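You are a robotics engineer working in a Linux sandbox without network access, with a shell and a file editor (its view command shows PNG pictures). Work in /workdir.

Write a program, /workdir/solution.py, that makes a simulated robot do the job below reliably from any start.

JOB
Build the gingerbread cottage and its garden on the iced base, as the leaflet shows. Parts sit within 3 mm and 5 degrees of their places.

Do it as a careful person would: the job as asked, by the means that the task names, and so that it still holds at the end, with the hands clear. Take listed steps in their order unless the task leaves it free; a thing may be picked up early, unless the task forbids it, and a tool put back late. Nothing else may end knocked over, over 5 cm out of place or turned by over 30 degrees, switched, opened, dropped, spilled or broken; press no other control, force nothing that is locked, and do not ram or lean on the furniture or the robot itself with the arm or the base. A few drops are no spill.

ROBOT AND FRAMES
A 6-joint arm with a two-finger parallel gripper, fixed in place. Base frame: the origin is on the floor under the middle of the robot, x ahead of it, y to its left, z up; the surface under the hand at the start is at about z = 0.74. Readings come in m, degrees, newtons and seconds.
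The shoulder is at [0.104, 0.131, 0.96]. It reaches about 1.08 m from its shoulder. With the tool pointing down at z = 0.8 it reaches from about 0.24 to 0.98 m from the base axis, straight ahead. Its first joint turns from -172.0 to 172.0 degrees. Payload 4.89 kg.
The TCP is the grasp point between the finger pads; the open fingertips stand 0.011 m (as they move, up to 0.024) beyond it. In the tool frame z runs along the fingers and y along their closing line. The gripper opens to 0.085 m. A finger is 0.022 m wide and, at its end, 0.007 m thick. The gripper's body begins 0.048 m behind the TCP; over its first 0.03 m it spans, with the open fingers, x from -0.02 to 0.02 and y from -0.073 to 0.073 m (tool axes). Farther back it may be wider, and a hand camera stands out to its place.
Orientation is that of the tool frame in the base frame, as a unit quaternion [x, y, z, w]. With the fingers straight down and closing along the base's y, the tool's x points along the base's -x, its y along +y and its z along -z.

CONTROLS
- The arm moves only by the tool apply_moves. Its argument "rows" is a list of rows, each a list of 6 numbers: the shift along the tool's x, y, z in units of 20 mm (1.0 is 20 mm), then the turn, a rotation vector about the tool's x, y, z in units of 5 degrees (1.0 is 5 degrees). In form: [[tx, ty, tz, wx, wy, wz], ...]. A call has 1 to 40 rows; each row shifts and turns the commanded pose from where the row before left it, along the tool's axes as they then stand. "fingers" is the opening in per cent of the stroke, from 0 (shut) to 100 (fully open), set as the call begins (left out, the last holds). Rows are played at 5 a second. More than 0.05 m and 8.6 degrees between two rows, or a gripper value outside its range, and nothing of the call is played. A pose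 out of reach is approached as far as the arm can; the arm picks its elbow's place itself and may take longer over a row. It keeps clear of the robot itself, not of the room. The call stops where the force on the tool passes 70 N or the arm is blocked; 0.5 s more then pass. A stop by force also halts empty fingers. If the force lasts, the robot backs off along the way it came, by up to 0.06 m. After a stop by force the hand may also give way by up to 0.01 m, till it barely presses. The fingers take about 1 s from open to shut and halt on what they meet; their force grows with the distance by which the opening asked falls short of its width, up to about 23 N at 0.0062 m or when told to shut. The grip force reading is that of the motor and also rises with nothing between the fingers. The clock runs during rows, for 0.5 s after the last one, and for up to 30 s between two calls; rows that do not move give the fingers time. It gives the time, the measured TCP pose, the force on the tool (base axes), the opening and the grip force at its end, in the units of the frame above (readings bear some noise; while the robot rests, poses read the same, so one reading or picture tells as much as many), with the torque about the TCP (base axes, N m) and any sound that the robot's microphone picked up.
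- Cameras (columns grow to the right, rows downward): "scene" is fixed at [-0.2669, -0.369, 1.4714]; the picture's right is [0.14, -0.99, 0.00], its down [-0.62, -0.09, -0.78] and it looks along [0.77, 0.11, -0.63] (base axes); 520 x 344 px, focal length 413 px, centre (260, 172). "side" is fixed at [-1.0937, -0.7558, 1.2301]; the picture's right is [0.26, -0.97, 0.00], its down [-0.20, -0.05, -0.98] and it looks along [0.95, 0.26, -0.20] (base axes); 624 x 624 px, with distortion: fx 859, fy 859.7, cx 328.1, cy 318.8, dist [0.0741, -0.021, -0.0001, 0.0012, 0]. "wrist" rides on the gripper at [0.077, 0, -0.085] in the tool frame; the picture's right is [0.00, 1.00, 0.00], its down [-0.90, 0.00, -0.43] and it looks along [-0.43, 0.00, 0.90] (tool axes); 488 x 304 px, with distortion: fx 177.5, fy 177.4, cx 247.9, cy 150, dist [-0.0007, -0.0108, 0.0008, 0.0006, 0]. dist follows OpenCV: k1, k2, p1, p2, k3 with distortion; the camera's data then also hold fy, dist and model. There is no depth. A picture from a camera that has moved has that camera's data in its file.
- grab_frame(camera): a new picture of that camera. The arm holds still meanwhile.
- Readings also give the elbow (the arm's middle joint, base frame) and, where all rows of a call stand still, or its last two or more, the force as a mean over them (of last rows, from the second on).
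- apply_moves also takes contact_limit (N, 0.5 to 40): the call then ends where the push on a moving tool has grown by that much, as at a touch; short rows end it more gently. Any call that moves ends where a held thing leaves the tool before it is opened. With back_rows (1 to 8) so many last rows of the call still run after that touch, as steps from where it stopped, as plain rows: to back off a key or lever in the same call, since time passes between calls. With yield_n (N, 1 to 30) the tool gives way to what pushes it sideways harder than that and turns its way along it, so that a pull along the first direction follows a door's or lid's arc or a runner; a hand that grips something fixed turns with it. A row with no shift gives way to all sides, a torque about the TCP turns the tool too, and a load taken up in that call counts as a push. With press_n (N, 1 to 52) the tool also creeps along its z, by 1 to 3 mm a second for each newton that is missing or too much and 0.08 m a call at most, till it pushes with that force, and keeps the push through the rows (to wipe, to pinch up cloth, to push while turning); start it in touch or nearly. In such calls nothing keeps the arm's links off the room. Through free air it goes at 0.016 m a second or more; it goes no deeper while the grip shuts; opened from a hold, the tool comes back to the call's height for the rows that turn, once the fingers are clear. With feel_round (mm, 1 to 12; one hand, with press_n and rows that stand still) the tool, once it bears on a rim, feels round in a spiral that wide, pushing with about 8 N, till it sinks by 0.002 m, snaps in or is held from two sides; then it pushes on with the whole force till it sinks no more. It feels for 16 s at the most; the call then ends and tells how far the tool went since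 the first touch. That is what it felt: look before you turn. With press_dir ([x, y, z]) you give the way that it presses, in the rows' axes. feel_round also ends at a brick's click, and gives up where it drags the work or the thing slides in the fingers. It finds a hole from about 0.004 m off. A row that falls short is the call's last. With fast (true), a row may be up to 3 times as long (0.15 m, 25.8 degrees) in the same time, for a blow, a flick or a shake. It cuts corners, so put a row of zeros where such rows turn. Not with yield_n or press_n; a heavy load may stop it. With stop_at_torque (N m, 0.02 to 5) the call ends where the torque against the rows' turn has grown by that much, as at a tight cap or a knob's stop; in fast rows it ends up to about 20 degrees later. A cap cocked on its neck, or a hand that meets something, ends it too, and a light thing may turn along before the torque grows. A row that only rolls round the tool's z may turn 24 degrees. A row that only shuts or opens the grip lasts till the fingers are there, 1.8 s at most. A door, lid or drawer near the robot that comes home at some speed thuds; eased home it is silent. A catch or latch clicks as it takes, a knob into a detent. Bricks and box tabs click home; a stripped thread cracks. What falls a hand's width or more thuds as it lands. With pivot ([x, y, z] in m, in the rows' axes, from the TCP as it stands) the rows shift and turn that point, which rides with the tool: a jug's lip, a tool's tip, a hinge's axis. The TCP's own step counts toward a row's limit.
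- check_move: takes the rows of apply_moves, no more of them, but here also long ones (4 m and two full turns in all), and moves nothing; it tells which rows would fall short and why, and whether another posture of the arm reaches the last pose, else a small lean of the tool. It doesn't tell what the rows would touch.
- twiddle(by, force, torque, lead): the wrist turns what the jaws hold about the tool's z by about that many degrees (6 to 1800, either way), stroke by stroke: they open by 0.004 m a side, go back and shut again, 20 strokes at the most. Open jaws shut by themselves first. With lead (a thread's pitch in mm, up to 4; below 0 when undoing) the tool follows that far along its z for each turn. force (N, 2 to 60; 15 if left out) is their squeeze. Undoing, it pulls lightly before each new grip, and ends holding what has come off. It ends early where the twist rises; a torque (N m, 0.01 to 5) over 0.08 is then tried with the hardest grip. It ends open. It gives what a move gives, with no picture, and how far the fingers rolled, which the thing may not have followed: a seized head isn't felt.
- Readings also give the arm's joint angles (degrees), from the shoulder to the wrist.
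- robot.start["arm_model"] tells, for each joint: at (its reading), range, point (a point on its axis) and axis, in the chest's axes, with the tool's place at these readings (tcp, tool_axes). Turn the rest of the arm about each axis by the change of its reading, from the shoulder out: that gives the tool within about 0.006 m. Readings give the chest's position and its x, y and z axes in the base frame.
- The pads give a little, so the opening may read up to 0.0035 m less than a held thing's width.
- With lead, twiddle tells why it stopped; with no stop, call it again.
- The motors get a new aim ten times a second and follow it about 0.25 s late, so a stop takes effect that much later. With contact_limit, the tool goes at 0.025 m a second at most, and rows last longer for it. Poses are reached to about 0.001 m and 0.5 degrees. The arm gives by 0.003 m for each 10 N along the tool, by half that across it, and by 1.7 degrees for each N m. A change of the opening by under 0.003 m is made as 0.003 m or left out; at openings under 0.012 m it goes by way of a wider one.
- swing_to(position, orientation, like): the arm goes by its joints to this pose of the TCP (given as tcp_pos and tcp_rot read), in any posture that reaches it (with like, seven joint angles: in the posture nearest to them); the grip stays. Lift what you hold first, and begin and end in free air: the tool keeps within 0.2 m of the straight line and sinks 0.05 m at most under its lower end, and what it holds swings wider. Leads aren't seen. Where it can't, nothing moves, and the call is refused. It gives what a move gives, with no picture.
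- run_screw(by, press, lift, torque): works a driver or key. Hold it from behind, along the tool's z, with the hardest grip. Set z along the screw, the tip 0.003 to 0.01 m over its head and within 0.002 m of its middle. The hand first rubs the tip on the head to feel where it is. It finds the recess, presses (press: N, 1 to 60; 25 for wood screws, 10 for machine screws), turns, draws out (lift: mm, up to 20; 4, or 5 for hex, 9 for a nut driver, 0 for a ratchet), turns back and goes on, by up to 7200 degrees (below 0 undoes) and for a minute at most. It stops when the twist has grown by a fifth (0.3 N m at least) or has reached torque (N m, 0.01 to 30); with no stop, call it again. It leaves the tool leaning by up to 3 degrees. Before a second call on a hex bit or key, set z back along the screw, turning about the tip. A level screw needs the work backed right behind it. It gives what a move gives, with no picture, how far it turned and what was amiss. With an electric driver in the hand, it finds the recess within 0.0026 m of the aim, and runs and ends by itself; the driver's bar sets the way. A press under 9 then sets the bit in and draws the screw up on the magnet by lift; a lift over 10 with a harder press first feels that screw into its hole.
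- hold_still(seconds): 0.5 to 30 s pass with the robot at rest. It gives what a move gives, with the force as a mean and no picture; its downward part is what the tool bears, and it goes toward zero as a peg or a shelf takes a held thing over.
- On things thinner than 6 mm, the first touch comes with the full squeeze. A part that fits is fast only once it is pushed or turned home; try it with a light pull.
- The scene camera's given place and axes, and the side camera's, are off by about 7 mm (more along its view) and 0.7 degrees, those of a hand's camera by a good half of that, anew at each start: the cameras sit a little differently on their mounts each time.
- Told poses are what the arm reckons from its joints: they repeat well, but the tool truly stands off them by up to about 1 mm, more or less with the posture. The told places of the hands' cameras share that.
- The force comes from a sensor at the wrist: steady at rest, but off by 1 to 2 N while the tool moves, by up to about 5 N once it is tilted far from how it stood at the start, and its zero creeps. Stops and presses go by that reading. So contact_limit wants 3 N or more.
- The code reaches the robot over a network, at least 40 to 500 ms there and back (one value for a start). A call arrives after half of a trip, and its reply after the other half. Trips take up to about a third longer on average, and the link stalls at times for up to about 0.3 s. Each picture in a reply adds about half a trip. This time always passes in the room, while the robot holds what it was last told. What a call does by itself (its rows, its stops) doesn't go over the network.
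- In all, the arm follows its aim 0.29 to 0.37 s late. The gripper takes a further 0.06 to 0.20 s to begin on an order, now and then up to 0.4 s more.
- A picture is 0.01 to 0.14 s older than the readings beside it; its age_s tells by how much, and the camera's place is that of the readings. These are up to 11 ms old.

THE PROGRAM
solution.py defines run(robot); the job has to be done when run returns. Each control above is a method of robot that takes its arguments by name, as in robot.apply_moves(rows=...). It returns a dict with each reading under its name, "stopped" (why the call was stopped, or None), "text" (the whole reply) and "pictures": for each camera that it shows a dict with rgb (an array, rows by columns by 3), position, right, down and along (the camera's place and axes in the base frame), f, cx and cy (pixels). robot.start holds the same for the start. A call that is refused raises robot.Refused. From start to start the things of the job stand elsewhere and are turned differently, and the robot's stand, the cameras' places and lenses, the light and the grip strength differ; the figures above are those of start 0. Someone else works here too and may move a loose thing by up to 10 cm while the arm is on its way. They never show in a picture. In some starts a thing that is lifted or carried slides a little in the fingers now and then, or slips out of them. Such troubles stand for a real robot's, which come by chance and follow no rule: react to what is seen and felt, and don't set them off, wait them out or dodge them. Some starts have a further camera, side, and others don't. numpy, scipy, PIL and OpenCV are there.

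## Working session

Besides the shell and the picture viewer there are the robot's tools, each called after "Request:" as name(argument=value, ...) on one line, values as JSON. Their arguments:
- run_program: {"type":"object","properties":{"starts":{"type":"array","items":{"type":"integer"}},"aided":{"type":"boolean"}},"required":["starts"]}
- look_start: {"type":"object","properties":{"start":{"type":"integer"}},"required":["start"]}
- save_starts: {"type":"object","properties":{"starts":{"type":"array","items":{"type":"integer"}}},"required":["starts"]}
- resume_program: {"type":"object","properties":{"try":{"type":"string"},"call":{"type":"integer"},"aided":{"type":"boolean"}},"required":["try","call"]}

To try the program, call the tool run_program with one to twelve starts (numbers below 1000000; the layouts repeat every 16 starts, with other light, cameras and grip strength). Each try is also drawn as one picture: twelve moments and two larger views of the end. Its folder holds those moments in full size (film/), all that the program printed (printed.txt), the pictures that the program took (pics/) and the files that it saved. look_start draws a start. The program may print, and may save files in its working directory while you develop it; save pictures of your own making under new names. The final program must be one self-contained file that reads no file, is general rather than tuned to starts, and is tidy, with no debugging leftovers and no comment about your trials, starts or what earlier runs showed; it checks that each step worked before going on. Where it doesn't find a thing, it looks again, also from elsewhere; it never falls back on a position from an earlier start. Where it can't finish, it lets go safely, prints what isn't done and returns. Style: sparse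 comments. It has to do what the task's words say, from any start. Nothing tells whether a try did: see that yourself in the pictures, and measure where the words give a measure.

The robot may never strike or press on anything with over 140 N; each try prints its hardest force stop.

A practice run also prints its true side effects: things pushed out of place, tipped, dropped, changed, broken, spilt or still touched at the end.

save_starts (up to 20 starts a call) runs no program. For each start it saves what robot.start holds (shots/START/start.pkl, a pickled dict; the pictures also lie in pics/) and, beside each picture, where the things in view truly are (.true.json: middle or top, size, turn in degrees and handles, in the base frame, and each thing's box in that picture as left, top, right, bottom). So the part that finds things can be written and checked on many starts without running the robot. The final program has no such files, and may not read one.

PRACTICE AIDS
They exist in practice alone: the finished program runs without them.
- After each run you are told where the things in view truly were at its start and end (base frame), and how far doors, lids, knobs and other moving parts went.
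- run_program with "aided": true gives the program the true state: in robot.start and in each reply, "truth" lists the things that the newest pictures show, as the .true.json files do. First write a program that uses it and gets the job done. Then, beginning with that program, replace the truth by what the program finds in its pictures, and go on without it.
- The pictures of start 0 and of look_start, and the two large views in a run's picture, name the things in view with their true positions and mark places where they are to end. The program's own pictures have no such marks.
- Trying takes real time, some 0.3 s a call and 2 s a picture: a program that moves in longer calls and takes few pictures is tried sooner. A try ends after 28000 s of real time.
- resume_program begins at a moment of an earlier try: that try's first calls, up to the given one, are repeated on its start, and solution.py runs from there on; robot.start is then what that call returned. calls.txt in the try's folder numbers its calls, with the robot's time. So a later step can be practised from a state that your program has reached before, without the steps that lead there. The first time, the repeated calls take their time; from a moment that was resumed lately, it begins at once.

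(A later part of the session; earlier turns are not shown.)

```bash
cd /workdir && cat src/30_arm.py src/40_bench.py
```

```text
# ---------------------------------------------------------------- the arm

STILL = [0.0] * 6
TRAVEL_STEP = 30.0
FINE_STEP = 3.0


def hand_balls(opening):
    """Rows of centre and radius that cover the hand and its camera, in the tool frame."""
    tip, inner = fingertip(opening), opening / 2
    balls = []
    for side in (-1, 1):
        balls += [(x, side * (inner + y), tip - 0.5, 0.5) for x in (-10.5, -3.5, 3.5, 10.5) for y in (0.5, 6.5)]
        balls += [(x, side * (inner + 4 + 0.2 * back), tip - back, 4)
                  for x in (-7, 0, 7) for back in (4, 10, 16, 22, 28, 34)]
        joint, knuckle = np.array([inner + 22, tip - 48]), np.array([51 + 0.12 * opening, -63 - 0.27 * opening])
        links = [joint + (knuckle - joint) * k for k in np.linspace(-0.15, 1, 6)] + [(inner + 10, tip - 40)]
        balls += [(x, side * y, z, 9) for x in (-8, 8) for y, z in links]
        balls += [(x, side * (inner / 2 + 10), z, 11) for x in (-9, 9) for z in (-40, -55, -70)]
    balls += [(0, 0, z, 42) for z in range(-92, -250, -25)]
    return np.array(balls + [(86, 0, -102, 28), (55, 0, -128, 22)], float)


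class Arm:
    def __init__(self, robot):
        self.robot = robot
        model = robot.start['arm_model']
        chest = np.array(robot.start['chest position']) * 1000
        self.zero, self.limits = np.array(model['at']), np.array(model['range'])
        self.points, self.axes = np.array(model['point']) * 1000 + chest, np.array(model['axis'])
        x_axis, _, z_axis = model['tool_axes']
        self.rest = from_axes(np.array(model['tcp']) * 1000 + chest, x_axis, z_axis)
        self.note(robot.start)
        self.aim = self.tool
        self.holding = False

    def note(self, reply):
        self.tool = frame(np.array(reply['tcp_pos']) * 1000,
                          Rotation.from_quat(reply['tcp_rot']).as_rotvec(degrees=True))
        self.joints = np.array(reply['joint angles'], float)
        self.opening = reply['gripper_width'] * 1000
        self.force = np.array(reply.get('mean force') or reply['wrist_force'], float)
        self.squeeze = reply['gripper_force']
        self.stopped = reply['stopped']

    def chain(self, joints):
        """The tool's pose, and a point and the axis of each joint."""
        pose, points, axes = np.eye(4), [], []
        for turn, point, axis in zip(joints - self.zero, self.points, self.axes):
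            points.append(carry(pose, point))
            axes.append(pose[:3, :3] @ axis)
            pose = pose @ frame(point, axis * turn) @ frame(-point)
        return pose @ self.rest, np.array(points), np.array(axes)

    def solve(self, goal, joints):
        for _ in range(12):
            pose, points, axes = self.chain(joints)
            miss = np.r_[goal[:3, 3] - pose[:3, 3], 4 * turn_of(goal @ inv(pose))]
            if np.linalg.norm(miss) < 1:
                within = (joints >= self.limits[:, 0] + 3) & (joints <= self.limits[:, 1] - 3)
                return joints if within[self.axes.any(1)].all() and joints[3] > 15 else None
            slope = np.vstack([np.radians(np.cross(axes, pose[:3, 3] - points)).T, 4 * axes.T])
            joints = joints + np.clip(np.linalg.solve(slope.T @ slope + 0.02 * np.eye(7), slope.T @ miss), -25, 25)
        return None

    def link_balls(self, joints):
        points = self.chain(joints)[1]
        centres = np.vstack([np.linspace(points[3], points[4], 8), np.linspace(points[4], points[5], 4),
                             np.linspace(points[5], points[6], 3)])
        return np.column_stack([centres, np.full(len(centres), 58.0)])

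    def route(self, start, joints, goal):
        """A straight way to the goal that the joints allow: a function of progress, and stations on it."""
        quaternion = Rotation.from_matrix(goal[:3, :3] @ start[:3, :3].T).as_quat()
        short = (2 * np.degrees(np.arctan2(quaternion[2], quaternion[3])) + 180) % 360 - 180
        lean = turn_of(yawed((0, 0, 0), -short) @ goal @ inv(start))
        shift = goal[:3, 3] - start[:3, 3]
        for yaw in (short, short - np.copysign(360, short)):
            def way(done, yaw=yaw):
                pose = yawed((0, 0, 0), yaw * done) @ frame(turn=lean * done) @ start
                pose[:3, 3] = start[:3, 3] + shift * done
                return pose

            turn = abs(yaw) + np.linalg.norm(lean)
            stations, now = [], joints
            for done in np.linspace(0, 1, 2 + int(max(turn / 12, np.linalg.norm(shift) / 15)))[1:]:
                now = self.solve(way(done), now)
                if now is None:
                    break
                stations.append((way(done), now))
            else:
                return way, turn, stations
        return None

    def play(self, poses, **options):
        """Rows count from the commanded pose, which no reading tells, so aim keeps track of it."""
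        for first in range(0, len(poses), 40):
            batch = poses[first:first + 40]
            steps = [inv(last) @ pose for last, pose in zip([self.aim] + batch, batch)]
            rows = [[float(v) for v in np.r_[step[:3, 3] / 20, turn_of(step) / 5]] for step in steps]
            self.note(self.robot.apply_moves(rows=rows, **options))
            self.aim = self.tool if self.stopped else batch[-1]
            if self.holding and ('left the tool' in (self.stopped or '') or self.squeeze < 0.4):
                raise Slipped('it slipped out of the fingers')
            if self.stopped:
                return False
        return True

    def move(self, *goals, step=TRAVEL_STEP):
        """Goes through the goals in free air."""
        poses, pose, joints = [], self.aim, self.joints
        for goal in goals:
            found = self.route(pose, joints, goal)
            if found is None:
                raise Trouble('a pose is out of reach')
            way, turn, stations = found
            count = 1 + int(max(turn / 7.5, gap(pose, goal)[0] / step))
            poses += [way(done) for done in np.linspace(0, 1, count + 1)[1:]]
            pose, joints = goal, stations[-1][1]
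        if not self.play(poses + [pose]):
            raise Trouble('the arm was stopped: ' + self.stopped)
        miss = inv(self.aim) @ self.tool
        self.aim = self.aim @ frame(0.3 * miss[:3, 3], 0.3 * turn_of(miss))

    def land(self, goal):
        """Comes down exactly on the goal. The joints stick in small moves, so each try starts from above."""
        for _ in range(4):
            self.move(raised(goal, 14), goal, step=8)
            if np.linalg.norm((self.tool - goal)[:2, 3]) + gap(self.tool, goal)[1] < 0.55:
                break

    def feel(self, goal, limit=4.0, step=FINE_STEP):
        """Creeps straight to the goal, or till it touches something. Gives the way left."""
        shift = self.aim[:3, 3] - goal[:3, 3]
        count = 1 + int(np.linalg.norm(shift) / step)
        if self.play([frame(shift * left) @ goal for left in np.linspace(1, 0, count + 1)[1:]], contact_limit=limit):
            return 0.0
        left = (self.tool - goal)[:3, 3] @ unit(shift)
        self.aim = frame(unit(shift) * left) @ goal
        return left

    def fingers(self, opening):
        self.note(self.robot.apply_moves(rows=[STILL] * 2, fingers=float(np.clip(opening / 0.87, 0, 100))))
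        return self.opening

    def picture(self, camera):
        return self.robot.grab_frame(camera=camera)['pictures'][camera]


# ---------------------------------------------------------------- the robot at the board

CAMERA = frame((77, 0, -85), (0, -25.5, 0))
DOWN = frame(turn=(0, 180, 0))
HALF_TURN = yawed((0, 0, 0), 180)
RACKS = [frame((-300, y, 0)) for y in (-100, -30, 40, 110)]
TABLE_TOP = box(1000, 1000, -60, -BOARD_THICKNESS), frame()
BOARD = box(420, 150, -BOARD_THICKNESS, 0), frame()
LEAFLET = Prism([(215, -10), (350, 270), (500, 270), (500, -10)], 600), yawed((0, 0, 0), 90)
FITTINGS = [(box(128, 98, 0, ICING - 2), frame()), (box(13, 13, 0, 20), frame((-210, -100, 0))),
            *[(box(70, 12, 0, 12), rack) for rack in RACKS],
            *[(box(44, 12, 0, 12), frame((x, 105, 0))) for x in (225, 325)],
            *[(box(14, 6, 0, 18), frame((355, y, 0))) for y in (-78, -2)]]


def hand_down(point, heading):
    """The tool pointing down, with its camera looking toward the heading."""
    return yawed(point, heading) @ DOWN


def viewpoint(target, heading, elevation, distance):
    return yawed(target, heading) @ frame(turn=(0, 90 + elevation, 0)) @ frame((0, 0, -distance)) @ inv(CAMERA)


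def placed(pose, balls):
    return np.column_stack([carry(pose, balls[:, :3]), balls[:, 3]])


def clearance(balls, things):
    return min((shape.distance(carry(inv(pose), balls[:, :3])) - balls[:, 3]).min() for shape, pose in things)


class Bench:
    """Knows the board's pose and the parts; load is the part in the hand and held its pose in the tool frame."""

    def __init__(self, robot):
        self.arm = Arm(robot)
        self.first_pictures = robot.start['pictures']
        self.mount, self.tint = np.eye(4), 1.0
        self.board = self.load = self.held = None
        self.parts = []

    def known(self, *but):
        return [(part.shape, part.pose) for part in self.parts
                if part.pose is not None and part is not self.load and part not in but]

    def things(self, *but):
        fixed = [TABLE_TOP, BOARD, LEAFLET, *FITTINGS]
        return [(shape, self.board @ pose) for shape, pose in fixed] + self.known(*but)

    def screens(self, *but):
        """All that may hide an edge in a picture."""
        load = [(self.load.shape, self.arm.tool @ self.held)] if self.load and self.load not in but else []
        return [(shape, self.board @ pose) for shape, pose in FITTINGS] + self.known(*but) + load

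    def look(self):
        return View(self.arm.picture('wrist'), self.mount, self.arm.tool, self.arm.opening, self.tint)

    def look_at(self, point, heading, elevation=64.5, distance=200):
        """A picture of the point from the nearest viewpoint that is free; the heading is in the board frame."""
        target = carry(inv(self.board), point)
        for turn, lower, farther in sorted(itertools.product((0, 25, -25, 50, -50, 90, -90), (0, 10, -10, 20), (0, 40, 80)),
                                           key=lambda k: abs(k[0]) / 2 + abs(k[1]) + k[2] / 4):
            plan = self.plan(self.board @ viewpoint(target, heading + turn, elevation - lower, distance + farther), 8)
            if plan:
                self.arm.move(*plan)
                return self.look()
        raise Trouble('no viewpoint is free')

    def overviews(self, first):
        """Wide pictures, of this point first and then of the whole board."""
        self.arm.fingers(80)
        targets = carry(self.board, [(-200, 0, 0), (0, -110, 0), (260, 0, 0), (0, 120, 0), (-330, 0, 0)])
        targets = sorted(targets, key=lambda target: np.linalg.norm(target - first))
        yield self.look_at(first, 90, 75, 290)
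        for heading in (110, 20):
            for target in targets:
                yield self.look_at(target, heading, 75, 300)

    def find_base(self):
        arm = self.arm
        height = TABLE + BOARD_THICKNESS
        views = [View(picture, tool=arm.tool if name == 'wrist' else None, opening=arm.opening)
                 for name, picture in self.first_pictures.items()]
        guesses = sorted((spot_base(view, height, arm.tool[:2, 3], 750, 6) for view in views), key=lambda g: -g[0])
        spots = [pose[:2, 3] for score, pose in guesses if score > 0.4]
        spots += [600 * np.array([np.cos(a), np.sin(a)]) for a in np.radians([-30, 0, -60, 30])]
        for spot in spots:
            goal = hand_down((*(spot - 40 * unit(spot)), height + 280), np.degrees(np.arctan2(spot[1], spot[0])))
            if arm.route(arm.tool, arm.joints, goal) is None:
                continue
            arm.move(goal)
            view = self.look()
            score, board = spot_base(view, height, spot, 330, 3)
            if score > 0.45:
                board, share = refine([view], BASE_TOP, board, (10, 10, 20, 0, 0, 5), reaches=(4, 3, 2, 1.5))
                if share > 0.6:
                    return board
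        raise Trouble('the iced base was not found')

    def survey(self):
        """Finds the base, calibrates the hand's camera on it and takes the grey of the board."""
        self.board = self.find_base()
        views, boards = [], []
        for heading, elevation in ((90, 85), (90, 52), (0, 75), (-30, 58), (180, 60), (170, 82)):
            view = self.look_at(carry(self.board, ICING * UP), heading, elevation, 185)
            board = search([view], BASE_TOP, around(self.board, x=(10, 1), y=(10, 1), z=(8, 4)))
            board, share = refine([view], BASE_TOP, board, (5, 5, 8, 2, 2, 2), reaches=(4, 3, 2, 1.5))
            if share > 0.5:
                views.append(view)
                boards.append(board)
        if len(views) < 4:
            raise Trouble('the iced base was not seen well enough')
        self.mount, self.board, miss = calibrate(views, boards, self.board)
        if miss > 0.5:
            raise Trouble('the views of the base do not agree')
        bare = carry(self.board, [(x, y, 0) for x in span(160, 20) for y in (-130, 130)])
        grey = np.median(np.vstack([colours[seen] for colours, seen in (view.colours(bare) for view in views)]), 0)
        self.tint = np.array([1, 1, 0.92]) * grey[1] / grey

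    def board_in(self, view):
        """The board's pose as this picture shows it, which cancels the arm's own error here."""
        board, share = refine([view], BASE_TOP, self.board, (1, 1, 0.5, 0, 0, 0.2), self.screens())
        return board if share > 0.5 else self.board

    def tool_balls(self):
        balls = hand_balls(self.arm.opening)
        if self.load:
            rims = np.vstack([self.load.shape.edges(1e4 * np.array(eye))[::2, :3] for eye in ((0, 1, 0), (1, 0.5, -1))])
            balls = np.vstack([balls, np.column_stack([carry(self.held, rims), np.zeros(len(rims))])])
        return balls

    def room(self, stations, balls, things):
        return clearance(np.vstack([np.vstack([placed(pose, balls), self.arm.link_balls(joints)])
                                    for pose, joints in stations]), things)

    def legs(self, corners):
        """The stations on each leg of a way through these poses, or None where the joints don't allow it."""
        pose, joints, legs = self.arm.tool, self.arm.joints, []
        for corner in corners:
            found = self.arm.route(pose, joints, corner)
            if found is None:
                return None
            legs.append(found[2])
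            pose, joints = found[2][-1]
        return legs

    def plan(self, goal, margin=2.0, via=None, then=None):
        """The lowest free way to the goal: up, across and down. The arm has to have room for a last move to then."""
        arm, things, balls = self.arm, self.things(), self.tool_balls()
        if clearance(placed(goal, balls), things) < margin:
            return None
        low, high = sorted((arm.aim[2, 3], goal[2, 3]))
        for height in (low, *np.arange(high, self.board[2, 3] + 330, 20)):
            for marks in ([] if via is None else [[arm.aim, via, goal]]) + [[arm.aim, goal]]:
                corners = [raised(pose, max(height - pose[2, 3], 0)) for pose in marks] + [goal]
                legs = self.legs(corners + [goal if then is None else then])
                if (legs and clearance(arm.link_balls(legs[-1][-1][1]), things) > 2
                        and self.room(sum(legs[1:-2], []), balls, things) > 12
                        and self.room(legs[-2], balls, things) >= margin):
                    return [c for c, last in zip(corners, [arm.aim] + corners) if max(gap(c, last)) > 0.01] or [goal]
        return None

    def travel(self, goals, step=TRAVEL_STEP, **options):
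        """Goes to the first of these poses that has a free way, and gives its index."""
        for index, goal in enumerate(goals):
            plan = self.plan(goal, **options)
            if plan:
                self.arm.move(*plan, step=step)
                return index
        raise Trouble('no way is free')

    def reach(self, part, grips, opening, back):
        """Brings the open hand to stand back from the first grip (in the part's frame) that has room; gives that grip."""
        self.arm.fingers(opening)
        things, balls = self.things(part), hand_balls(opening)
        for grip in grips:
            tool = part.pose @ grip
            hover = tool @ frame((0, 0, -back))
            if min(clearance(placed(tool @ frame((0, 0, -k)), balls), things) for k in (0, back / 2)) > 1:
                plan = self.plan(hover, then=tool)
                if plan:
                    self.arm.move(*plan)
                    return grip
        raise Trouble('the hand has no room to take it')

    def grasp(self, part, grip, back, width, light=False):
        """Comes in along the fingers and shuts them on the part."""
        arm, tool = self.arm, part.pose @ grip
        arm.move(tool @ frame((0, 0, -back)))
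        if arm.feel(tool, 5, 5) > 2:
            raise Trouble('the fingers met something')
        if light:
            for short in (0.3, 0.5, 0.6, 0.6):
                arm.fingers(width + 7)
                arm.fingers(width - short)
                if arm.squeeze > 2:
                    break
        else:
            arm.fingers(width - 3)
        if arm.squeeze < 0.8 or abs(arm.opening - width) > 2.9:
            raise Trouble('the fingers did not close on it')
        self.load, self.held, arm.holding = part, inv(arm.tool) @ part.pose, True

    def release(self, back):
        """Opens the fingers and draws them back."""
        arm = self.arm
        self.load.pose = arm.tool @ self.held
        self.load, self.held, arm.holding = None, None, False
        arm.fingers(min(arm.opening + 15, 85))
        arm.move(arm.aim @ frame((0, 0, -back)), step=10)

    def lose_load(self):
        part = self.load
        part.pose, part.hint = None, carry(self.arm.tool @ self.held, part.middle)
        self.load, self.held, self.arm.holding = None, None, False

    def back_off(self):
        """Gets the hand clear after a step that failed."""
        arm = self.arm
        if not self.load:
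            arm.fingers(min(max(arm.opening + 12, 22), 85))
            arm.feel(arm.aim @ frame((0, 0, -40)), 10, 5)
        arm.feel(raised(arm.aim, 25 if self.load else 50), 10, 5)
```

```bash
cd /workdir && cat src/50_parts.py
```

```text
# ---------------------------------------------------------------- the parts

class Part:
    """home and place are in the board frame. pose is where the part was last seen; if None, hint is where to look."""
    middle = np.zeros(3)
    lies_loose = False

    def __init__(self, bench, name, shape, home, place):
        self.bench, self.arm = bench, bench.arm
        self.name, self.shape, self.place = name, shape, place
        self.home, self.hint = home, carry(bench.board, home[:3, 3])
        self.pose = None
        self.done = False
        self.tries = 0

    def fit(self, views, pose, doubt):
        return refine(views, self.shape, pose, doubt, self.bench.screens(self))

    def in_place(self):
        place = self.bench.board @ self.place
        return (np.linalg.norm(carry(self.pose, self.middle) - carry(place, self.middle)) < 3
                and self.askew(inv(place) @ self.pose) < 5)

    def askew(self, turned):
        return min(gap(turned, way)[1] for way in (np.eye(4), HALF_TURN))

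    def advance(self):
        """Takes the next step with this part. It is done once it is seen in its place."""
        if self.bench.load is not self:
            if self.pose is None or not self.confirm():
                self.hint = self.hint if self.pose is None else carry(self.pose, self.middle)
                self.pose = None
                self.hunt()
            self.done = self.in_place()
            if self.done:
                return
        self.tries += 1
        if self.bench.load is not self:
            self.fetch()
        self.put()


class Biscuit(Part):
    """A wall, gable or tree. It waits in a rack and goes entry mm down into slots or notches.

    grip is the height at which it is taken, and stop a flat spot of icing beside its place.
    """
    SEATED = (3, 0.7, 0.5, 4, 0.2, 0.5)
    LOOSE = (3, 3, 3, 4, 3, 3)
    CARRY_HEIGHT = 22

    def __init__(self, bench, name, shape, home, place, grip, entry, stop):
        super().__init__(bench, name, shape, home, place)
        self.grip, self.entry, self.stop = grip, entry, stop
        self.middle = shape.middle
        self.pose = bench.board @ home
        self.fragile = shape in (NOTCHED_TREE, POINTED_TREE)
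        self.views = []

    def doubt(self):
        local = inv(self.bench.board @ self.home) @ self.pose
        return self.SEATED if abs(local[1:3, 3]).max() < 1.5 else self.LOOSE

    def confirm(self):
        bench = self.bench
        lengthwise = (inv(bench.board) @ self.pose)[:3, 0]
        heading = 150 if abs(lengthwise[0]) > 0.7 else 125
        guess, self.views = self.pose, []
        for turn in (0, -100):
            self.views.append(bench.look_at(carry(guess, self.middle), heading + turn, 60, 135 + self.middle[2]))
            pose = search(self.views, self.shape, around(guess, x=(5, 1), rx=(7, 0.7)), bench.screens(self))
            pose, share = self.fit(self.views, pose, self.doubt())
            if share > 0.45:
                self.pose = pose
                if turn or self.doubt() == self.SEATED or self.in_place():
                    return True
        return False

    def hunt(self):
        bench = self.bench
        colour = is_green if self.fragile else is_brown
        known = bench.known(self)
        for overview in bench.overviews(np.r_[self.hint[:2], bench.board[2, 3]]):
            mask = cv2.erode((patch(overview, colour, known) > 0).astype(np.uint8), np.ones((2, 2), np.uint8))
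            _, _, stats, centres = cv2.connectedComponentsWithStats(mask)
            points = [overview.at_height(centre, bench.board[2, 3] + 20)
                      for centre, area in zip(centres[1:], stats[1:, 4]) if area > 60]
            points = [point for point in points if (abs(carry(inv(bench.board), point)[:2]) < (520, 220)).all()]
            for point in sorted(points, key=lambda point: np.linalg.norm(point - self.hint))[:2]:
                self.views = [bench.look_at(point, heading, 58, 220) for heading in (20, 90, 160)]
                patches = [patch(view, colour, known) for view in self.views]
                upturn = frame(self.middle, (0, 180, 0)) @ frame(-self.middle)
                fits = [self.fit(self.views, pose @ way, self.LOOSE)
                        for pose in best_covers(self.views, patches, self.shape, point) for way in (np.eye(4), upturn)]
                pose, share = max(fits, key=lambda fit: fit[1])
                if share > 0.5:
                    self.pose = pose
                    return
        raise Trouble('it was not found')

    def fetch(self):
        bench, arm = self.bench, self.arm
        top = self.shape.high[2]
        back = top + 28 - self.grip
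        grips = sorted((hand_down((0, 0, self.grip), heading) for heading in (0, 180)),
                       key=lambda grip: gap(self.pose @ grip, bench.board @ hand_down((0, 0, 0), 170))[1])
        grip = bench.reach(self, grips, 24, back + 6)
        pose, share = self.fit(self.views + [bench.look()], self.pose, self.doubt())
        if share < 0.4:
            raise Trouble('it is no longer there')
        self.pose = pose
        bench.grasp(self, grip, back, 7, self.fragile)
        shift = (grip @ bench.held)[:3, 3] * (1, 0, 1)
        bench.held = inv(grip) @ frame(shift)
        arm.move(arm.aim @ frame((0, 0, -18)), step=6)

    def touch_down(self, stop):
        """Sets the foot on flat icing, which levels the part and tells how deep it hangs in the fingers."""
        bench, arm = self.bench, self.arm
        arm.feel(raised(stop @ inv(bench.held), -1.5), 3 if self.fragile else 5)
        sunk = (arm.tool @ bench.held - stop)[2, 3]
        bench.held = inv(arm.tool) @ raised(arm.tool @ bench.held, -sunk)
        return sunk

    def sight(self):
        """Measures the base and the held part in one picture, and gives the board's pose."""
        bench, view = self.bench, self.bench.look()
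        bench.held = inv(view.tool) @ refine([view], self.shape, view.tool @ bench.held, (0, 0.5, 0, 0.5, 0, 0.5))[0]
        return bench.board_in(view)

    def corner_first(self, seat):
        """Dips one corner into the slot, draws it to the slot's end and lets the rest follow."""
        arm, half = self.arm, self.shape.outline[0, 0]
        tilt = np.degrees(np.arcsin(3 / half))

        def corner_at(x, z, tilt):
            return seat @ frame((half + x, 0, z), (0, tilt, 0)) @ frame((-half, 0, 0)) @ inv(self.bench.held)

        arm.land(corner_at(-2.5, 13, tilt))
        if arm.feel(corner_at(-2.5, 5.5, tilt), 3):
            return False
        arm.move(corner_at(1.5, 5.5, tilt), corner_at(1.5, 5, 0), corner_at(0, 4, 0), step=1.5)
        return arm.feel(corner_at(0, -2.5, 0), 3 if self.fragile else 5) < 5

    def straight_down(self, seat):
        arm, goal = self.arm, seat @ inv(self.bench.held)
        arm.land(raised(goal, self.entry + 10))
        return arm.feel(raised(goal, -2.5), 3 if self.fragile else 5) < 8

    def put(self):
        bench, arm = self.bench, self.arm
        facing = bench.board @ hand_down((0, 0, 0), 135)
        places = sorted((self.place, self.place @ HALF_TURN), key=lambda p: gap(bench.board @ p @ inv(bench.held), facing)[1])
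        stops = [bench.board @ frame((*self.stop, ICING) - self.place[:3, 3]) @ place for place in places]
        hovers = [raised(stop @ inv(bench.held), self.CARRY_HEIGHT) for stop in stops]
        along = min((bench.board @ frame((np.copysign(165, self.home[0, 3]), self.stop[1], ICING + self.CARRY_HEIGHT))
                     @ way @ inv(bench.held) for way in (np.eye(4), HALF_TURN)), key=lambda via: gap(via, arm.aim)[1])
        choice = bench.travel(hovers, step=14, via=along if gap(arm.aim, hovers[0])[0] > 150 else None)
        place, stop = places[choice], stops[choice]
        for miss in (0, 0.8, -0.8, 1.6, -1.6):
            self.touch_down(stop)
            above = raised(bench.board @ place @ inv(bench.held), self.entry + 14)
            arm.move(raised(arm.aim, above[2, 3] - arm.aim[2, 3]), above, step=12)
            board = self.sight()
            if self.entry == 10:
                seated = self.corner_first(board @ place @ frame((0, miss, 0)))
            else:
                seated = self.straight_down(board @ place @ frame((miss, 0, 0)))
            if seated:
                bench.release(self.shape.high[2] - self.grip + 45)
                return
            arm.move(raised(above, 6), raised(stop @ inv(bench.held), above[2, 3] + 6 - (stop @ inv(bench.held))[2, 3]), step=8)
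        raise Trouble('it did not go into its place')


class Knobbed(Part):
    """A part that is found by a round knob of one colour."""

    def knobs(self, view, height):
        """Knobs in the picture that aren't on a part that is in its place."""
        fixed = [(part.shape, part.pose) for part in self.bench.parts if part.done]
        points = blobs(view, self.colour, height, self.radius)
        return [point for point in points if not any(
            shape.hides(carry(inv(pose), point[None]), carry(inv(pose), view.eye))[0] for shape, pose in fixed)]

    def triangulate(self, point):
        """Two close views of the knob near this point, and its middle. None if it doesn't show in both."""
        views, points = [], []
        for heading in (45, 135, 90, 200):
            view = self.bench.look_at(point, heading, 64, 175)
            seen = [p for p in self.knobs(view, point[2]) if np.linalg.norm(p - point) < 60]
            if seen:
                point = min(seen, key=lambda p: np.linalg.norm(p - point))
                views.append(view)
                points.append(point)
            if len(views) == 2:
                return views, crossing([view.eye for view in views], points)
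            if heading == 135 and not views:
                break
        return None

    def hunt(self):
        bench = self.bench
        for overview in bench.overviews(np.r_[self.hint[:2], bench.board[2, 3]]):
            points = [point for point in self.knobs(overview, bench.board[2, 3] + 15)
                      if (abs(carry(inv(bench.board), point)[:2]) < (540, 260)).all()]
            for point in sorted(points, key=lambda point: np.linalg.norm(point - self.hint))[:3]:
                found = self.triangulate(point)
                self.pose = found and self.measure(*found)
                if self.pose is not None:
                    return
        raise Trouble('it was not found')


class Roof(Knobbed):
    colour, radius = staticmethod(is_red), 10
    lies_loose = True

    def measure(self, views, knob):
        poses = np.vstack([around(yawed(knob, yaw), rx=(48, 4), ry=(48, 4)) for yaw in range(0, 180, 4)])
        pose = search(views, ROOF, poses @ frame(-GUMDROP))
        pose, share = self.fit(views, search(views, ROOF, around(pose, x=(4, 2), y=(4, 2), z=(4, 2), rz=(3, 1.5))), (3,) * 6)
        return pose if share > 0.55 else None

    def confirm(self):
        heading = 90 if self.pose[2, 2] > 0.9 else 90 + np.copysign(50, (inv(self.bench.board) @ self.pose)[0, 2])
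        views = [self.bench.look_at(self.pose[:3, 3], heading, 60, 200)]
        pose = search(views, ROOF, around(self.pose, x=(6, 1), y=(6, 1), rz=(6, 1.5)), self.bench.screens(self))
        self.pose, share = self.fit(views, pose, (2, 2, 1, 2, 2, 3))
        return share > 0.5 and self.in_place()

    def fetch(self):
        bench, arm = self.bench, self.arm
        facing = bench.board @ hand_down((0, 0, 0), 90)
        grips = sorted((hand_down((0, 0, 32), heading) for heading in range(0, 360, 45)),
                       key=lambda grip: gap(self.pose @ grip, facing)[1] + 400 * abs(grip[1, 0]))
        grip = bench.reach(self, grips, 40, 45)
        view = bench.look()
        pose, share = self.fit([view], self.pose, (2, 2, 1, 1, 1, 2))
        if share < 0.55 or not any(np.linalg.norm(p - carry(pose, GUMDROP)) < 5
                                   for p in blobs(view, is_red, carry(pose, GUMDROP)[2], self.radius)):
            self.pose = None
            raise Trouble('it is no longer there')
        self.pose = pose
        bench.grasp(self, grip, 22, 18)
        arm.move(arm.aim @ frame((0, 0, -40)), step=8)

    def sight(self):
        bench, view = self.bench, self.bench.look()
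        knob = from_axes(carry(view.tool @ bench.held, GUMDROP), view.tool[:3, 0], view.tool[:3, 2])
        poses = around(knob, x=(10, 1), z=(12, 1), ry=(6, 1.5)) @ inv(knob) @ view.tool @ bench.held
        pose, share = refine([view], ROOF, search([view], ROOF, poses), (1, 0.5, 1, 1, 1, 1))
        if share > 0.4:
            bench.held = inv(view.tool) @ pose
        return bench.board_in(view)

    def put(self):
        bench, arm = self.bench, self.arm
        ways = sorted((np.eye(4), HALF_TURN), key=lambda way: -(self.place @ way @ inv(bench.held))[2, 0])

        def tool_at(board, x, z):
            return board @ self.place @ frame((x, 0, z)) @ way @ inv(bench.held)

        way = ways[bench.travel([bench.board @ self.place @ frame((-6, 0, 28)) @ way @ inv(bench.held) for way in ways], 14)]
        board = self.sight()
        arm.move(tool_at(board, -1.5, 14))
        left = arm.feel(tool_at(board, -1.5, -4), 3.5)
        if not 1 < left < 6.5:
            raise Trouble('it did not come to lie on the gables')
        bench.release(40)


class Stick(Part):
    lies_loose = True

    def __init__(self, bench, name, shape, home, place):
        super().__init__(bench, name, shape, home, place)
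        self.pose = bench.board @ home
        self.views = []

    def askew(self, turned):
        return min(angle(turned[:3, 1], way) for way in ((0, 1, 0), (0, -1, 0)))

    def confirm(self):
        bench = self.bench
        self.views = [bench.look_at(self.pose[:3, 3], 45, 64.5, 170)]
        pose = search(self.views, STICK, around(self.pose, x=(5, 1), y=(20, 1)), bench.screens(self))
        self.pose, share = self.fit(self.views, pose, (3, 3, 1, 1, 0, 2))
        return share > 0.45

    def hunt(self):
        raise Trouble('it was not found')

    def fetch(self):
        bench, arm = self.bench, self.arm
        facing = bench.board @ hand_down((0, 0, 0), 90)
        grips = sorted((hand_down((0, 0, fingertip(12) - 4), heading) for heading in (90, -90)),
                       key=lambda grip: gap(self.pose @ grip, facing)[1])
        grip = bench.reach(self, grips, 32, 30)
        pose, share = self.fit(self.views + [bench.look()], self.pose, (3, 3, 1, 1, 0, 2))
        if share < 0.4:
            raise Trouble('it is no longer there')
        self.pose = pose
        bench.grasp(self, grip, 14, 12)
        arm.move(raised(arm.aim, 30), step=8)

    def put(self):
        bench, arm = self.bench, self.arm
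        facing = bench.board @ hand_down((0, 0, 0), 90)
        places = sorted((self.place, self.place @ HALF_TURN), key=lambda p: gap(bench.board @ p @ inv(bench.held), facing)[1])
        place = places[bench.travel([bench.board @ raised(place, 22) @ inv(bench.held) for place in places], 14)]
        view = bench.look()
        bench.held = inv(view.tool) @ refine([view], STICK, view.tool @ bench.held, (0.5, 1, 2, 1, 0, 0.5))[0]
        goal = bench.board_in(view) @ place @ inv(bench.held)
        arm.move(raised(goal, 12))
        if arm.feel(raised(goal, -2), 3) > 9:
            raise Trouble('it did not come to lie on the ridge')
        bench.release(40)


class Lollipop(Knobbed):
    """It is planted with the hand aslant. If it can't be taken that way, it is first laid on a free spot."""
    colour, radius = staticmethod(is_orange), 15
    FREE_SPOT = (240, -60, 15)

    def askew(self, turned):
        return angle(turned[:3, 2], UP)

    def measure(self, views, knob):
        screens = self.bench.screens(self)
        ball = search(views, BALL, around(frame(knob), x=(5, 1), y=(5, 1), z=(8, 1)), screens)
        ball, share = refine(views, BALL, ball, (3, 3, 3, 0, 0, 0), screens)
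        if share < 0.5:
            return None
        poses = np.array([ball @ yawed((0, 0, 0), yaw) @ frame(turn=(0, 90 - dip, 0))
                          for yaw in range(0, 360, 2) for dip in range(-14, 27, 2)])
        pose, share = self.fit(views, whitest(views, poses), (1, 1, 1, 3, 3, 0))
        return pose if share > 0.5 else None

    def confirm(self):
        views = [self.bench.look_at(carry(self.pose, TIP / 2), heading, 50, 170) for heading in (170, 230)]
        tip = self.pose @ frame(TIP)
        pose = search(views, LOLLIPOP, around(tip, z=(6, 2), rx=(12, 1), ry=(12, 1)) @ frame(-TIP), self.bench.screens(self))
        self.pose, share = self.fit(views, pose, (2, 2, 2, 3, 3, 0))
        return share > 0.5

    @staticmethod
    def plantable(held):
        stick = -held[:3, 2]
        return 24 < angle(stick, UP) < 60 and angle(stick * (1, 1, 0), (1, 0, 0)) < 35

    def grips(self):
        """Ways to take the ball from above, the handiest first."""
        ball, stick = self.pose[:3, 3], -self.pose[:3, 2]
        rated = []
        for lean, toward, heading in itertools.product((0, 12, 24, 36, 48), range(0, 360, 30), range(0, 360, 15)):
            tool = yawed(ball, toward) @ frame(turn=(0, lean, 0)) @ hand_down((0, 0, 0), heading - toward)
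            local = stick @ tool[:3, :3]
            if (lean or not toward) and abs(local[1]) < 0.6 and local[2] > -0.2:
                grip = inv(self.pose) @ tool @ frame((2, 0, 8 - fingertip(30)))
                cost = abs(angle(local, UP) - 42) if self.plantable(inv(grip)) else 200 + lean
                rated.append((cost + 100 * abs(local[1]), len(rated), grip))
        return [grip for _, _, grip in sorted(rated)]

    def fetch(self):
        bench, arm = self.bench, self.arm
        grip = bench.reach(self, self.grips(), 44, 45)
        pose, share = self.fit([bench.look()], self.pose, (1, 1, 1, 1, 1, 0))
        if share < 0.4:
            self.pose = None
            raise Trouble('it is no longer there')
        self.pose = frame(pose[:3, 3] - self.pose[:3, 3]) @ self.pose
        bench.grasp(self, grip, 22, 28.5)
        arm.move(raised(arm.aim, 40), step=8)

    def lay_aside(self):
        bench, arm = self.bench, self.arm
        turned = inv(bench.board) @ arm.aim @ bench.held
        turned[:3, 3] = 0
        poses = sorted((yawed(self.FREE_SPOT, yaw) @ turned for yaw in range(0, 360, 15)), key=lambda pose: pose[1, 2])
        goals = [bench.board @ pose @ inv(bench.held) for pose in poses]
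        goal = goals[bench.travel([raised(goal, 30) for goal in goals], 14)]
        arm.feel(raised(goal, -2), 3)
        bench.release(45)
        self.pose, self.hint = None, self.pose[:3, 3]

    def sight(self):
        bench, view = self.bench, self.bench.look()
        ball = from_axes(carry(view.tool, bench.held[:3, 3]), view.tool[:3, 0], view.tool[:3, 2])
        poses = around(ball, x=(10, 1), z=(10, 1), ry=(15, 1.5)) @ inv(ball) @ view.tool @ bench.held
        pose, share = refine([view], LOLLIPOP, search([view], LOLLIPOP, poses), (1, 1, 1, 2, 2, 0))
        if share > 0.4:
            bench.held = inv(view.tool) @ pose
        return view

    def put(self):
        bench, arm = self.bench, self.arm
        if not self.plantable(bench.held):
            return self.lay_aside()
        places = sorted((self.place @ yawed((0, 0, 0), yaw) for yaw in range(0, 360, 15)),
                        key=lambda place: (place @ inv(bench.held))[0, 2])
        things, balls = bench.things(), hand_balls(44)
        places = [p for p in places if clearance(placed(bench.board @ p @ inv(bench.held), balls), things) > 6]
        place = places[bench.travel([bench.board @ raised(place, 30) @ inv(bench.held) for place in places], 14)]
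        board = bench.board_in(self.sight())
        for _ in range(5):
            goal = board @ place @ inv(bench.held)
            arm.land(raised(goal, 16))
            if arm.feel(raised(goal, -8), 3.5) < 12:
                return bench.release(45)
            view = self.sight()
            pose = view.tool @ bench.held
            tip = view.at_height(view.project(carry(pose, TIP)), board[2, 3] + ICING)
            bench.held = inv(view.tool) @ frame(tip - carry(pose, TIP)) @ pose
            arm.move(raised(arm.aim, 8), step=6)
        raise Trouble('it did not go into its hole')


# ---------------------------------------------------------------- the job

def kit(bench):
    """The parts in the leaflet's order."""
    def wall(name, rack, x):
        return Biscuit(bench, name, WALL, rack, yawed((x, HOUSE[1], SLOT_FLOOR), 90), 66, 10, (x - 14, HOUSE[1]))

    def gable(name, rack, y, stop):
        return Biscuit(bench, name, GABLE, rack, frame((HOUSE[0], y, ICING)), 102, 56, (HOUSE[0], stop))

    def roof(name, y, yaw):
        place = yawed((*HOUSE, ICING + 118), yaw) @ frame(turn=(0, 45, 0)) @ frame((41.2, 0, 0))
        return Roof(bench, name, ROOF, frame((240, y, 0)), place)

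    return [wall('right wall', RACKS[1], HOUSE[0] + 42), wall('left wall', RACKS[0], HOUSE[0] - 42),
            gable('window gable', RACKS[3], HOUSE[1] + 40, 82), gable('door gable', RACKS[2], HOUSE[1] - 40, -74),
            roof('left roof', -90, 180), roof('right roof', 10, 0),
            Stick(bench, 'candy stick', STICK, frame((355, -40, 20)), frame((*HOUSE, ICING + 124.5))),
            Biscuit(bench, 'notched tree', NOTCHED_TREE, frame((225, 105, 0)), frame((*TREE, SLOT_FLOOR)),
                    72, 10, (88, -5)),
            Biscuit(bench, 'pointed tree', POINTED_TREE, frame((325, 105, 0)), yawed((*TREE, SLOT_FLOOR), 90),
                    107.5, 82, (100, 18)),
            Lollipop(bench, 'lollipop', LOLLIPOP, frame((-200, 0, 0)), frame((*HOLE, SLOT_FLOOR + 66)))]


def build(bench):
    while not all(part.done for part in bench.parts):
        part = bench.load or next(part for part in bench.parts if not part.done)
        try:
            part.advance()
        except Trouble as trouble:
            print(f'{part.name}: {trouble}')
            part.tries += 1
            if isinstance(trouble, Slipped):
                bench.lose_load()
            bench.back_off()
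        if part.tries > 8:
            raise Trouble(f'the {part.name} could not be put in its place')


def run(robot):
    bench = Bench(robot)
    bench.survey()
    bench.parts = kit(bench)
    build(bench)
```

```bash
cd /workdir && cat src/dbg.py build.sh; ls; ls tmp; ls tries 2>/dev/null | tail -30
```

```text
# ---- development only
import pickle, traceback, time, os
_LOG = {'views': [], 'fits': [], 'calls': [], 'held': [], 'truth': []}
_job = [None]
_truth = [None]
def _pic(self, camera):
    r = self.robot.grab_frame(camera=camera)
    _truth[0] = r.get('truth')
    return r['pictures'][camera]
Arm.picture = _pic
def _fmt(pose):
    return '%s %s' % (np.round(pose[:3, 3], 1).tolist(), np.round(turn_of(pose), 1).tolist())
_view_init = View.__init__
def _vi(self, picture, mount=np.eye(4), tool=None, opening=None, tint=1.0):
    _view_init(self, picture, mount, tool, opening, tint)
    self.n = len(_LOG['views'])
    _LOG['views'].append((picture, mount, tool, opening, tint))
    j = _job[0]
    _LOG['held'].append((j.load.name, j.held, _name(j.load.shape)) if j and j.load else None)
    _LOG['truth'].append(_truth[0])
    if j and j.load and _truth[0]:
        ts = [t for t in _truth[0] if j.load.name.split()[-1] in t['name']]
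        if ts:
            t = min(ts, key=lambda t: np.linalg.norm(np.array(t['centre']) * 1000 - tool[:3, 3]))
            print('  T v%d' % self.n, 'true-est', np.round(carry(inv(j.board), np.array(t['centre']) * 1000) - carry(inv(j.board) @ tool @ j.held, j.load.middle), 1), 'tilt', t['tilt'])
View.__init__ = _vi
def _name(shape):
    return [k for k, v in globals().items() if v is shape and k.isupper()][0]
_refine = refine
def refine(views, shape, pose, doubt, *a, **k):
    out = _refine(views, shape, pose, doubt, *a, **k)
    others = a[0] if a else k.get('others', ())
    b = _job[0].board if _job[0].board is not None else np.eye(4)
    pts = [v.project(carry(out[0], v.visible_edges(shape, out[0], others)[:, :3])) for v in views]
    _LOG['fits'].append(([v.n for v in views], _name(shape), pose, out[0], out[1], pts, b))
    print('  fit#%d %s v%s %.2f by %s at %s' % (len(_LOG['fits']) - 1, _name(shape), [v.n for v in views], out[1], _fmt(inv(pose) @ out[0]), _fmt(inv(b) @ out[0])))
    return out
_note = Arm.note
def _nt(self, reply):
    _note(self, reply)
    self.reply = reply
    _LOG['calls'].append({k: v for k, v in reply.items() if k not in ('pictures', 'arm_model')})
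    extra = [l for l in reply['text'].split('\n') if l.split(':')[0] not in ('clock', 'tcp_pos', 'tcp_rot', 'wrist_force', 'mean force', 'torque', 'gripper_width', 'gripper_force', 'joint angles', 'elbow', 'chest position', 'chest axes', "joints allow a turn about the tool's z of") and 'changed by as much' not in l]
    if extra: print('  !! t=%.1f' % reply['clock'], extra)
Arm.note = _nt
def _wrap(cls, name, post=None):
    f = vars(cls)[name]
    def g(self, *a, **k):
        if post is None: print('==', name, getattr(self, 'name', ''), 't=%.0f' % _job[0].arm.reply['clock'], 'cpu %.0f' % time.process_time(), 'call', len(_LOG['calls']) + len(_LOG['views']) - len(_job[0].first_pictures) - 1)
        r = f(self, *a, **k)
        if post: post(self, r, *a, **k)
        return r
    setattr(cls, name, g)
def _pm(self, r, *goals, **k):
    d, a = gap(self.tool, goals[-1])
    if d > 1.8 or a > 0.7: print('  landed off %.2f mm %.2f deg' % (d, a))
_wrap(Arm, 'move', _pm)
_wrap(Arm, 'feel', lambda self, r, goal, *a, **k: print('  feel left %.2f' % r, np.round((inv(goal) @ self.tool)[:3, 3], 1), 'stop' if self.stopped else '', self.force, 'w %.1f g %.1f' % (self.opening, self.squeeze)))
_wrap(Bench, 'grasp', lambda self, r, *a, **k: print('  grasped w %.1f g %.1f' % (self.arm.opening, self.arm.squeeze), 'held', _fmt(self.held)))
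_wrap(Bench, 'survey', lambda self, r: print('  mount', _fmt(self.mount), 'board', _fmt(self.board), 'tint', np.round(self.tint, 2)))
_wrap(Biscuit, 'touch_down', lambda self, r, *a: print('  touch-down: hung lower by %.1f' % r))
for _c in (Part, Biscuit, Knobbed, Roof, Stick, Lollipop):
    for _n in list(vars(_c)):
        if _n in ('fetch', 'put', 'hunt', 'confirm', 'lay_aside', 'stand_up', 'regrip'): _wrap(_c, _n)
_job_init = Bench.__init__
def _ji(self, robot):
    _job[0] = self
    _job_init(self, robot)
Bench.__init__ = _ji
_run = run
def run(robot):
    try:
        _run(robot)
    except Exception:
        print(traceback.format_exc())
    finally:
        print('\n' * 30)
        print('END t=%.0f cpu %.0f views %d' % (_job[0].arm.reply['clock'], time.process_time(), len(_LOG['views'])), 'not done:', [p.name for p in _job[0].parts if not p.done])
        pickle.dump(_LOG, open('log.pkl', 'wb'))


def _restore(robot, run, done):
    L = pickle.load(open('/workdir/runs/%s/log.pkl' % run, 'rb'))
    bench = Bench(robot)
    bench.mount, bench.board, bench.tint = L['views'][-1][1], L['fits'][-1][6], L['views'][-1][4]
    bench.parts = kit(bench)
    for part in bench.parts[:done]:
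        part.pose, part.done = bench.board @ part.place, True
    return bench, L
def _true(bench, key):
    r = bench.arm.robot.grab_frame(camera='scene')
    ts = [t for t in r['truth'] + bench.arm.robot.grab_frame(camera='wrist')['truth'] if key in t['name']]
    t = ts[0]
    print('  TRUE', key, np.round(carry(inv(bench.board), np.array(t['centre']) * 1000), 1), 'tilt', t['tilt'], 'yaw', t['yaw'])
    return t
#!/bin/bash
cd /workdir
cat src/[0-9]*.py > core.py
if [ "$1" = final ]; then cp core.py solution.py; else cat core.py src/dbg.py $1 > solution.py; fi
python3 -c "import solution"
build.sh
core.py
pics
runs
shots
solution.py
src
start0
tmp
a.png
all_scene.png
all_wrist.png
b.png
cal0.py
cal1.py
cal7.pkl
calls.py
ev.py
exp1.py
exp2.py
exp3.py
exp4.py
exp5.py
exp6.py
exp7.py
fits.py
fore.py
geo.py
imp.py
inhand.pkl
inhand2.pkl
inhand_data.py
lay.py
leaf.py
lg.py
lol.py
mont.py
o1.txt
o2.txt
plant.py
rect.py
src_old
strip.py
t1.py
tip.py
track1.py
track2.py
zoom.py
```

```bash
cd /workdir && ls runs runs/020_start7 runs/020_start7/film; cat tmp/exp7.py; cat tmp/exp6.py; cat tmp/fits.py; cat tmp/zoom.py; cat tmp/strip.py; cat tmp/calls.py
```

```text
runs:
002_start7
003_start7
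004_start7
005_start7
006_start7
007_start7
008_start7
009_start7
010_start7
011_start7
012_start7
013_start7
014_start7
015_start7
016_start0
016_start1
016_start2
016_start7
017_start1
017_start2
017_start3
018_start0
018_start2
018_start4
018_start5
018_start6
018_start8
019_start0
020_start7
021_start7
022_start7

runs/020_start7:
calls.txt
film
film.png
log.pkl
pics
printed.txt
solution.py

runs/020_start7/film:
00_0s.png
01_29s.png
02_68s.png
03_95s.png
04_141s.png
05_181s.png
06_266s.png
07_335s.png
08_475s.png
09_592s.png
10_779s.png
11_838s.png

def _run(robot):
    bench, L = _restore(robot, '020_start7', 9); arm = bench.arm
    b = bench.board
    def show():
        v = bench.look()
        t = [t for t in _truth[0] if 'lolli' in t['name']][0]
        print('  TRUE', np.round(carry(inv(b), np.array(t['centre']) * 1000), 1), 'tilt', t['tilt'], 'yaw', t['yaw'], 'tool', np.round(carry(inv(b), arm.tool[:3, 3]), 1), arm.force, 'w', arm.opening)
        return t
    t = show()
    for k in range(7):
        for _ in range(5):
            if t['tilt'] == 0: break
            lean = np.radians(t['tilt'])
            c = np.array(t['centre']) * 1000
            off = (c - carry(b, (82.5, 51.3, 49)))[:2]
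            shift = -unit(off) * min(60 * lean, 1.5 * np.linalg.norm(off) + 0.3)
            arm.play([frame((*shift, 0)) @ arm.aim] * 3)
            t = show()
        arm.feel(raised(arm.aim, -2), 3)
        t = show()
        print('release')
        arm.fingers(32)
        arm.note(robot.hold_still(seconds=2))
        t = show()
        if t['tilt'] < 3:
            arm.fingers(44); arm.move(arm.aim @ frame((0, 0, -45)), step=8); arm.note(robot.hold_still(seconds=20)); show()
            return
        arm.fingers(25)
        t = show()

def _run(robot):
    bench, L = _restore(robot, '020_start7', 9); arm = bench.arm
    lolly = bench.parts[-1]
    print(arm.reply['clock'], arm.opening)
    _true(bench, 'lolli')
    start = arm.aim
    for depth in (1, 2, 3, 4, 6, 8):
        arm.play([raised(start, -depth)] * 3)
        print(depth, np.round(carry(inv(bench.board), arm.tool[:3, 3]), 1), arm.force, arm.squeeze, arm.reply.get('sound'))
    arm.fingers(0)
    for depth in (8, 10, 12, 14):
        arm.play([raised(start, -depth)] * 3)
        print(depth, np.round(carry(inv(bench.board), arm.tool[:3, 3]), 1), arm.force, arm.squeeze, arm.reply.get('sound'))
    _true(bench, 'lolli')
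    top = arm.tool
    for up in (0, 1, 2, 3, 4):
        arm.play([raised(top, up)] * 3)
        print('up', up, np.round(carry(inv(bench.board), arm.tool[:3, 3]), 1), arm.force, arm.squeeze)
    _true(bench, 'lolli')
    arm.feel(raised(top, -3), 3)
    arm.fingers(45)
    _true(bench, 'lolli')
import sys; sys.path.insert(0,'/workdir')
from core import *
import pickle, glob
run=glob.glob("/workdir/runs/"+sys.argv[1].zfill(3).replace(":","_start")+("*" if ":" not in sys.argv[1] else ""))[0]
L=pickle.load(open(run+'/log.pkl','rb'))
ims=[];S=float(__import__('os').environ.get('S',2))
for a in sys.argv[2:]:
    if a[0]=='v': items=[(int(a[1:]),None,a)]
    else:
        f=L['fits'][int(a)]; items=[(n,p,'#%s v%d %s %.2f'%(a,n,f[1],f[4])) for n,p in zip(f[0],f[5])]
    for n,p,t in items:
        v=View(*L['views'][n]); im=v.rgb[:,:,::-1].astype('u1')
        im=cv2.resize(im,None,fx=S,fy=S,interpolation=cv2.INTER_CUBIC)
        cs=cv2.findContours(cv2.resize(v.free,None,fx=S,fy=S),cv2.RETR_LIST,cv2.CHAIN_APPROX_NONE)[0]; cv2.drawContours(im,cs,-1,(160,80,0),1)
        if p is not None:
            for q in (p+0.5)*S-0.5: cv2.circle(im,tuple(np.round(q*16).astype(int)),10,(0,255,0),-1,cv2.LINE_AA,4)
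        W=int(320*S);H=int(260*S)
        c=(p.mean(0)*S if p is not None and len(p) else np.array([244,130])*S)
        x0=int(np.clip(c[0]-W/2,0,im.shape[1]-W));y0=int(np.clip(c[1]-H/2,0,im.shape[0]-H))
        im=im[y0:y0+H,x0:x0+W].copy(); cv2.putText(im,t,(5,18),0,0.55,(0,255,255),1,cv2.LINE_AA); ims.append(im)
cols=min(3,len(ims))
while len(ims)%cols: ims.append(ims[0]*0)
cv2.imwrite('/workdir/tmp/a.png',np.vstack([np.hstack(ims[i:i+cols]) for i in range(0,len(ims),cols)]))
import sys; sys.path.insert(0,'/workdir')
from core import *
import pickle, glob
# zoom.py RUN x0 y0 w h scale views...
run=glob.glob("/workdir/runs/"+sys.argv[1].zfill(3).replace(":","_start")+("*" if ":" not in sys.argv[1] else ""))[0]
L=pickle.load(open(run+'/log.pkl','rb'))
x0,y0,w,h,S=map(int,sys.argv[2:7])
ims=[]
for n in map(int,sys.argv[7:]):
    im=L['views'][n][0]['rgb'][y0:y0+h,x0:x0+w,::-1]
    im=cv2.resize(im,None,fx=S,fy=S,interpolation=cv2.INTER_CUBIC)
    cv2.putText(im,str(n),(5,18),0,0.55,(0,255,255),1,cv2.LINE_AA); ims.append(im)
cols=max(1,min(len(ims),1900//(w*S)))
while len(ims)%cols: ims.append(ims[0]*0)
cv2.imwrite('/workdir/tmp/b.png',np.vstack([np.hstack(ims[i:i+cols]) for i in range(0,len(ims),cols)]))
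import sys; sys.path.insert(0,'/workdir')
from core import *
import pickle, glob
ims=[]
for a in sys.argv[1:]:
    if ':' in a:
        L=pickle.load(open('/workdir/runs/'+a.zfill(3).replace(':','_start')+'/log.pkl','rb')); continue
    n=int(a)
    im=L['views'][n][0]['rgb'][40:280,232:264,::-1]
    im=(255*(im/255.)**0.7).astype('u1')
    im=cv2.resize(im,None,fx=4,fy=4,interpolation=cv2.INTER_CUBIC)
    cv2.putText(im,str(n),(5,18),0,0.55,(0,255,255),1,cv2.LINE_AA); ims.append(im)
cv2.imwrite('/workdir/tmp/b.png',np.hstack(ims))
import sys,pickle,glob,numpy as np
sys.path.insert(0,'/workdir')
from core import *
run=glob.glob(f'/workdir/runs/{sys.argv[1]}*')[0]
L=pickle.load(open(run+'/log.pkl','rb'))
b=L['fits'][-1][6]
t0,t1=float(sys.argv[2]),float(sys.argv[3])
for c in L['calls']:
    if t0<=c['clock']<=t1:
        T=inv(b)@frame(np.array(c['tcp_pos'])*1000,Rotation.from_quat(c['tcp_rot']).as_rotvec(degrees=True))
        print('%.1f'%c['clock'],np.round(T[:3,3],1),'F',c['wrist_force'],'T',c['torque'],'w %.1f'%(c['gripper_width']*1000),'g',c['gripper_force'],(c['stopped'] or '')[:110])
```

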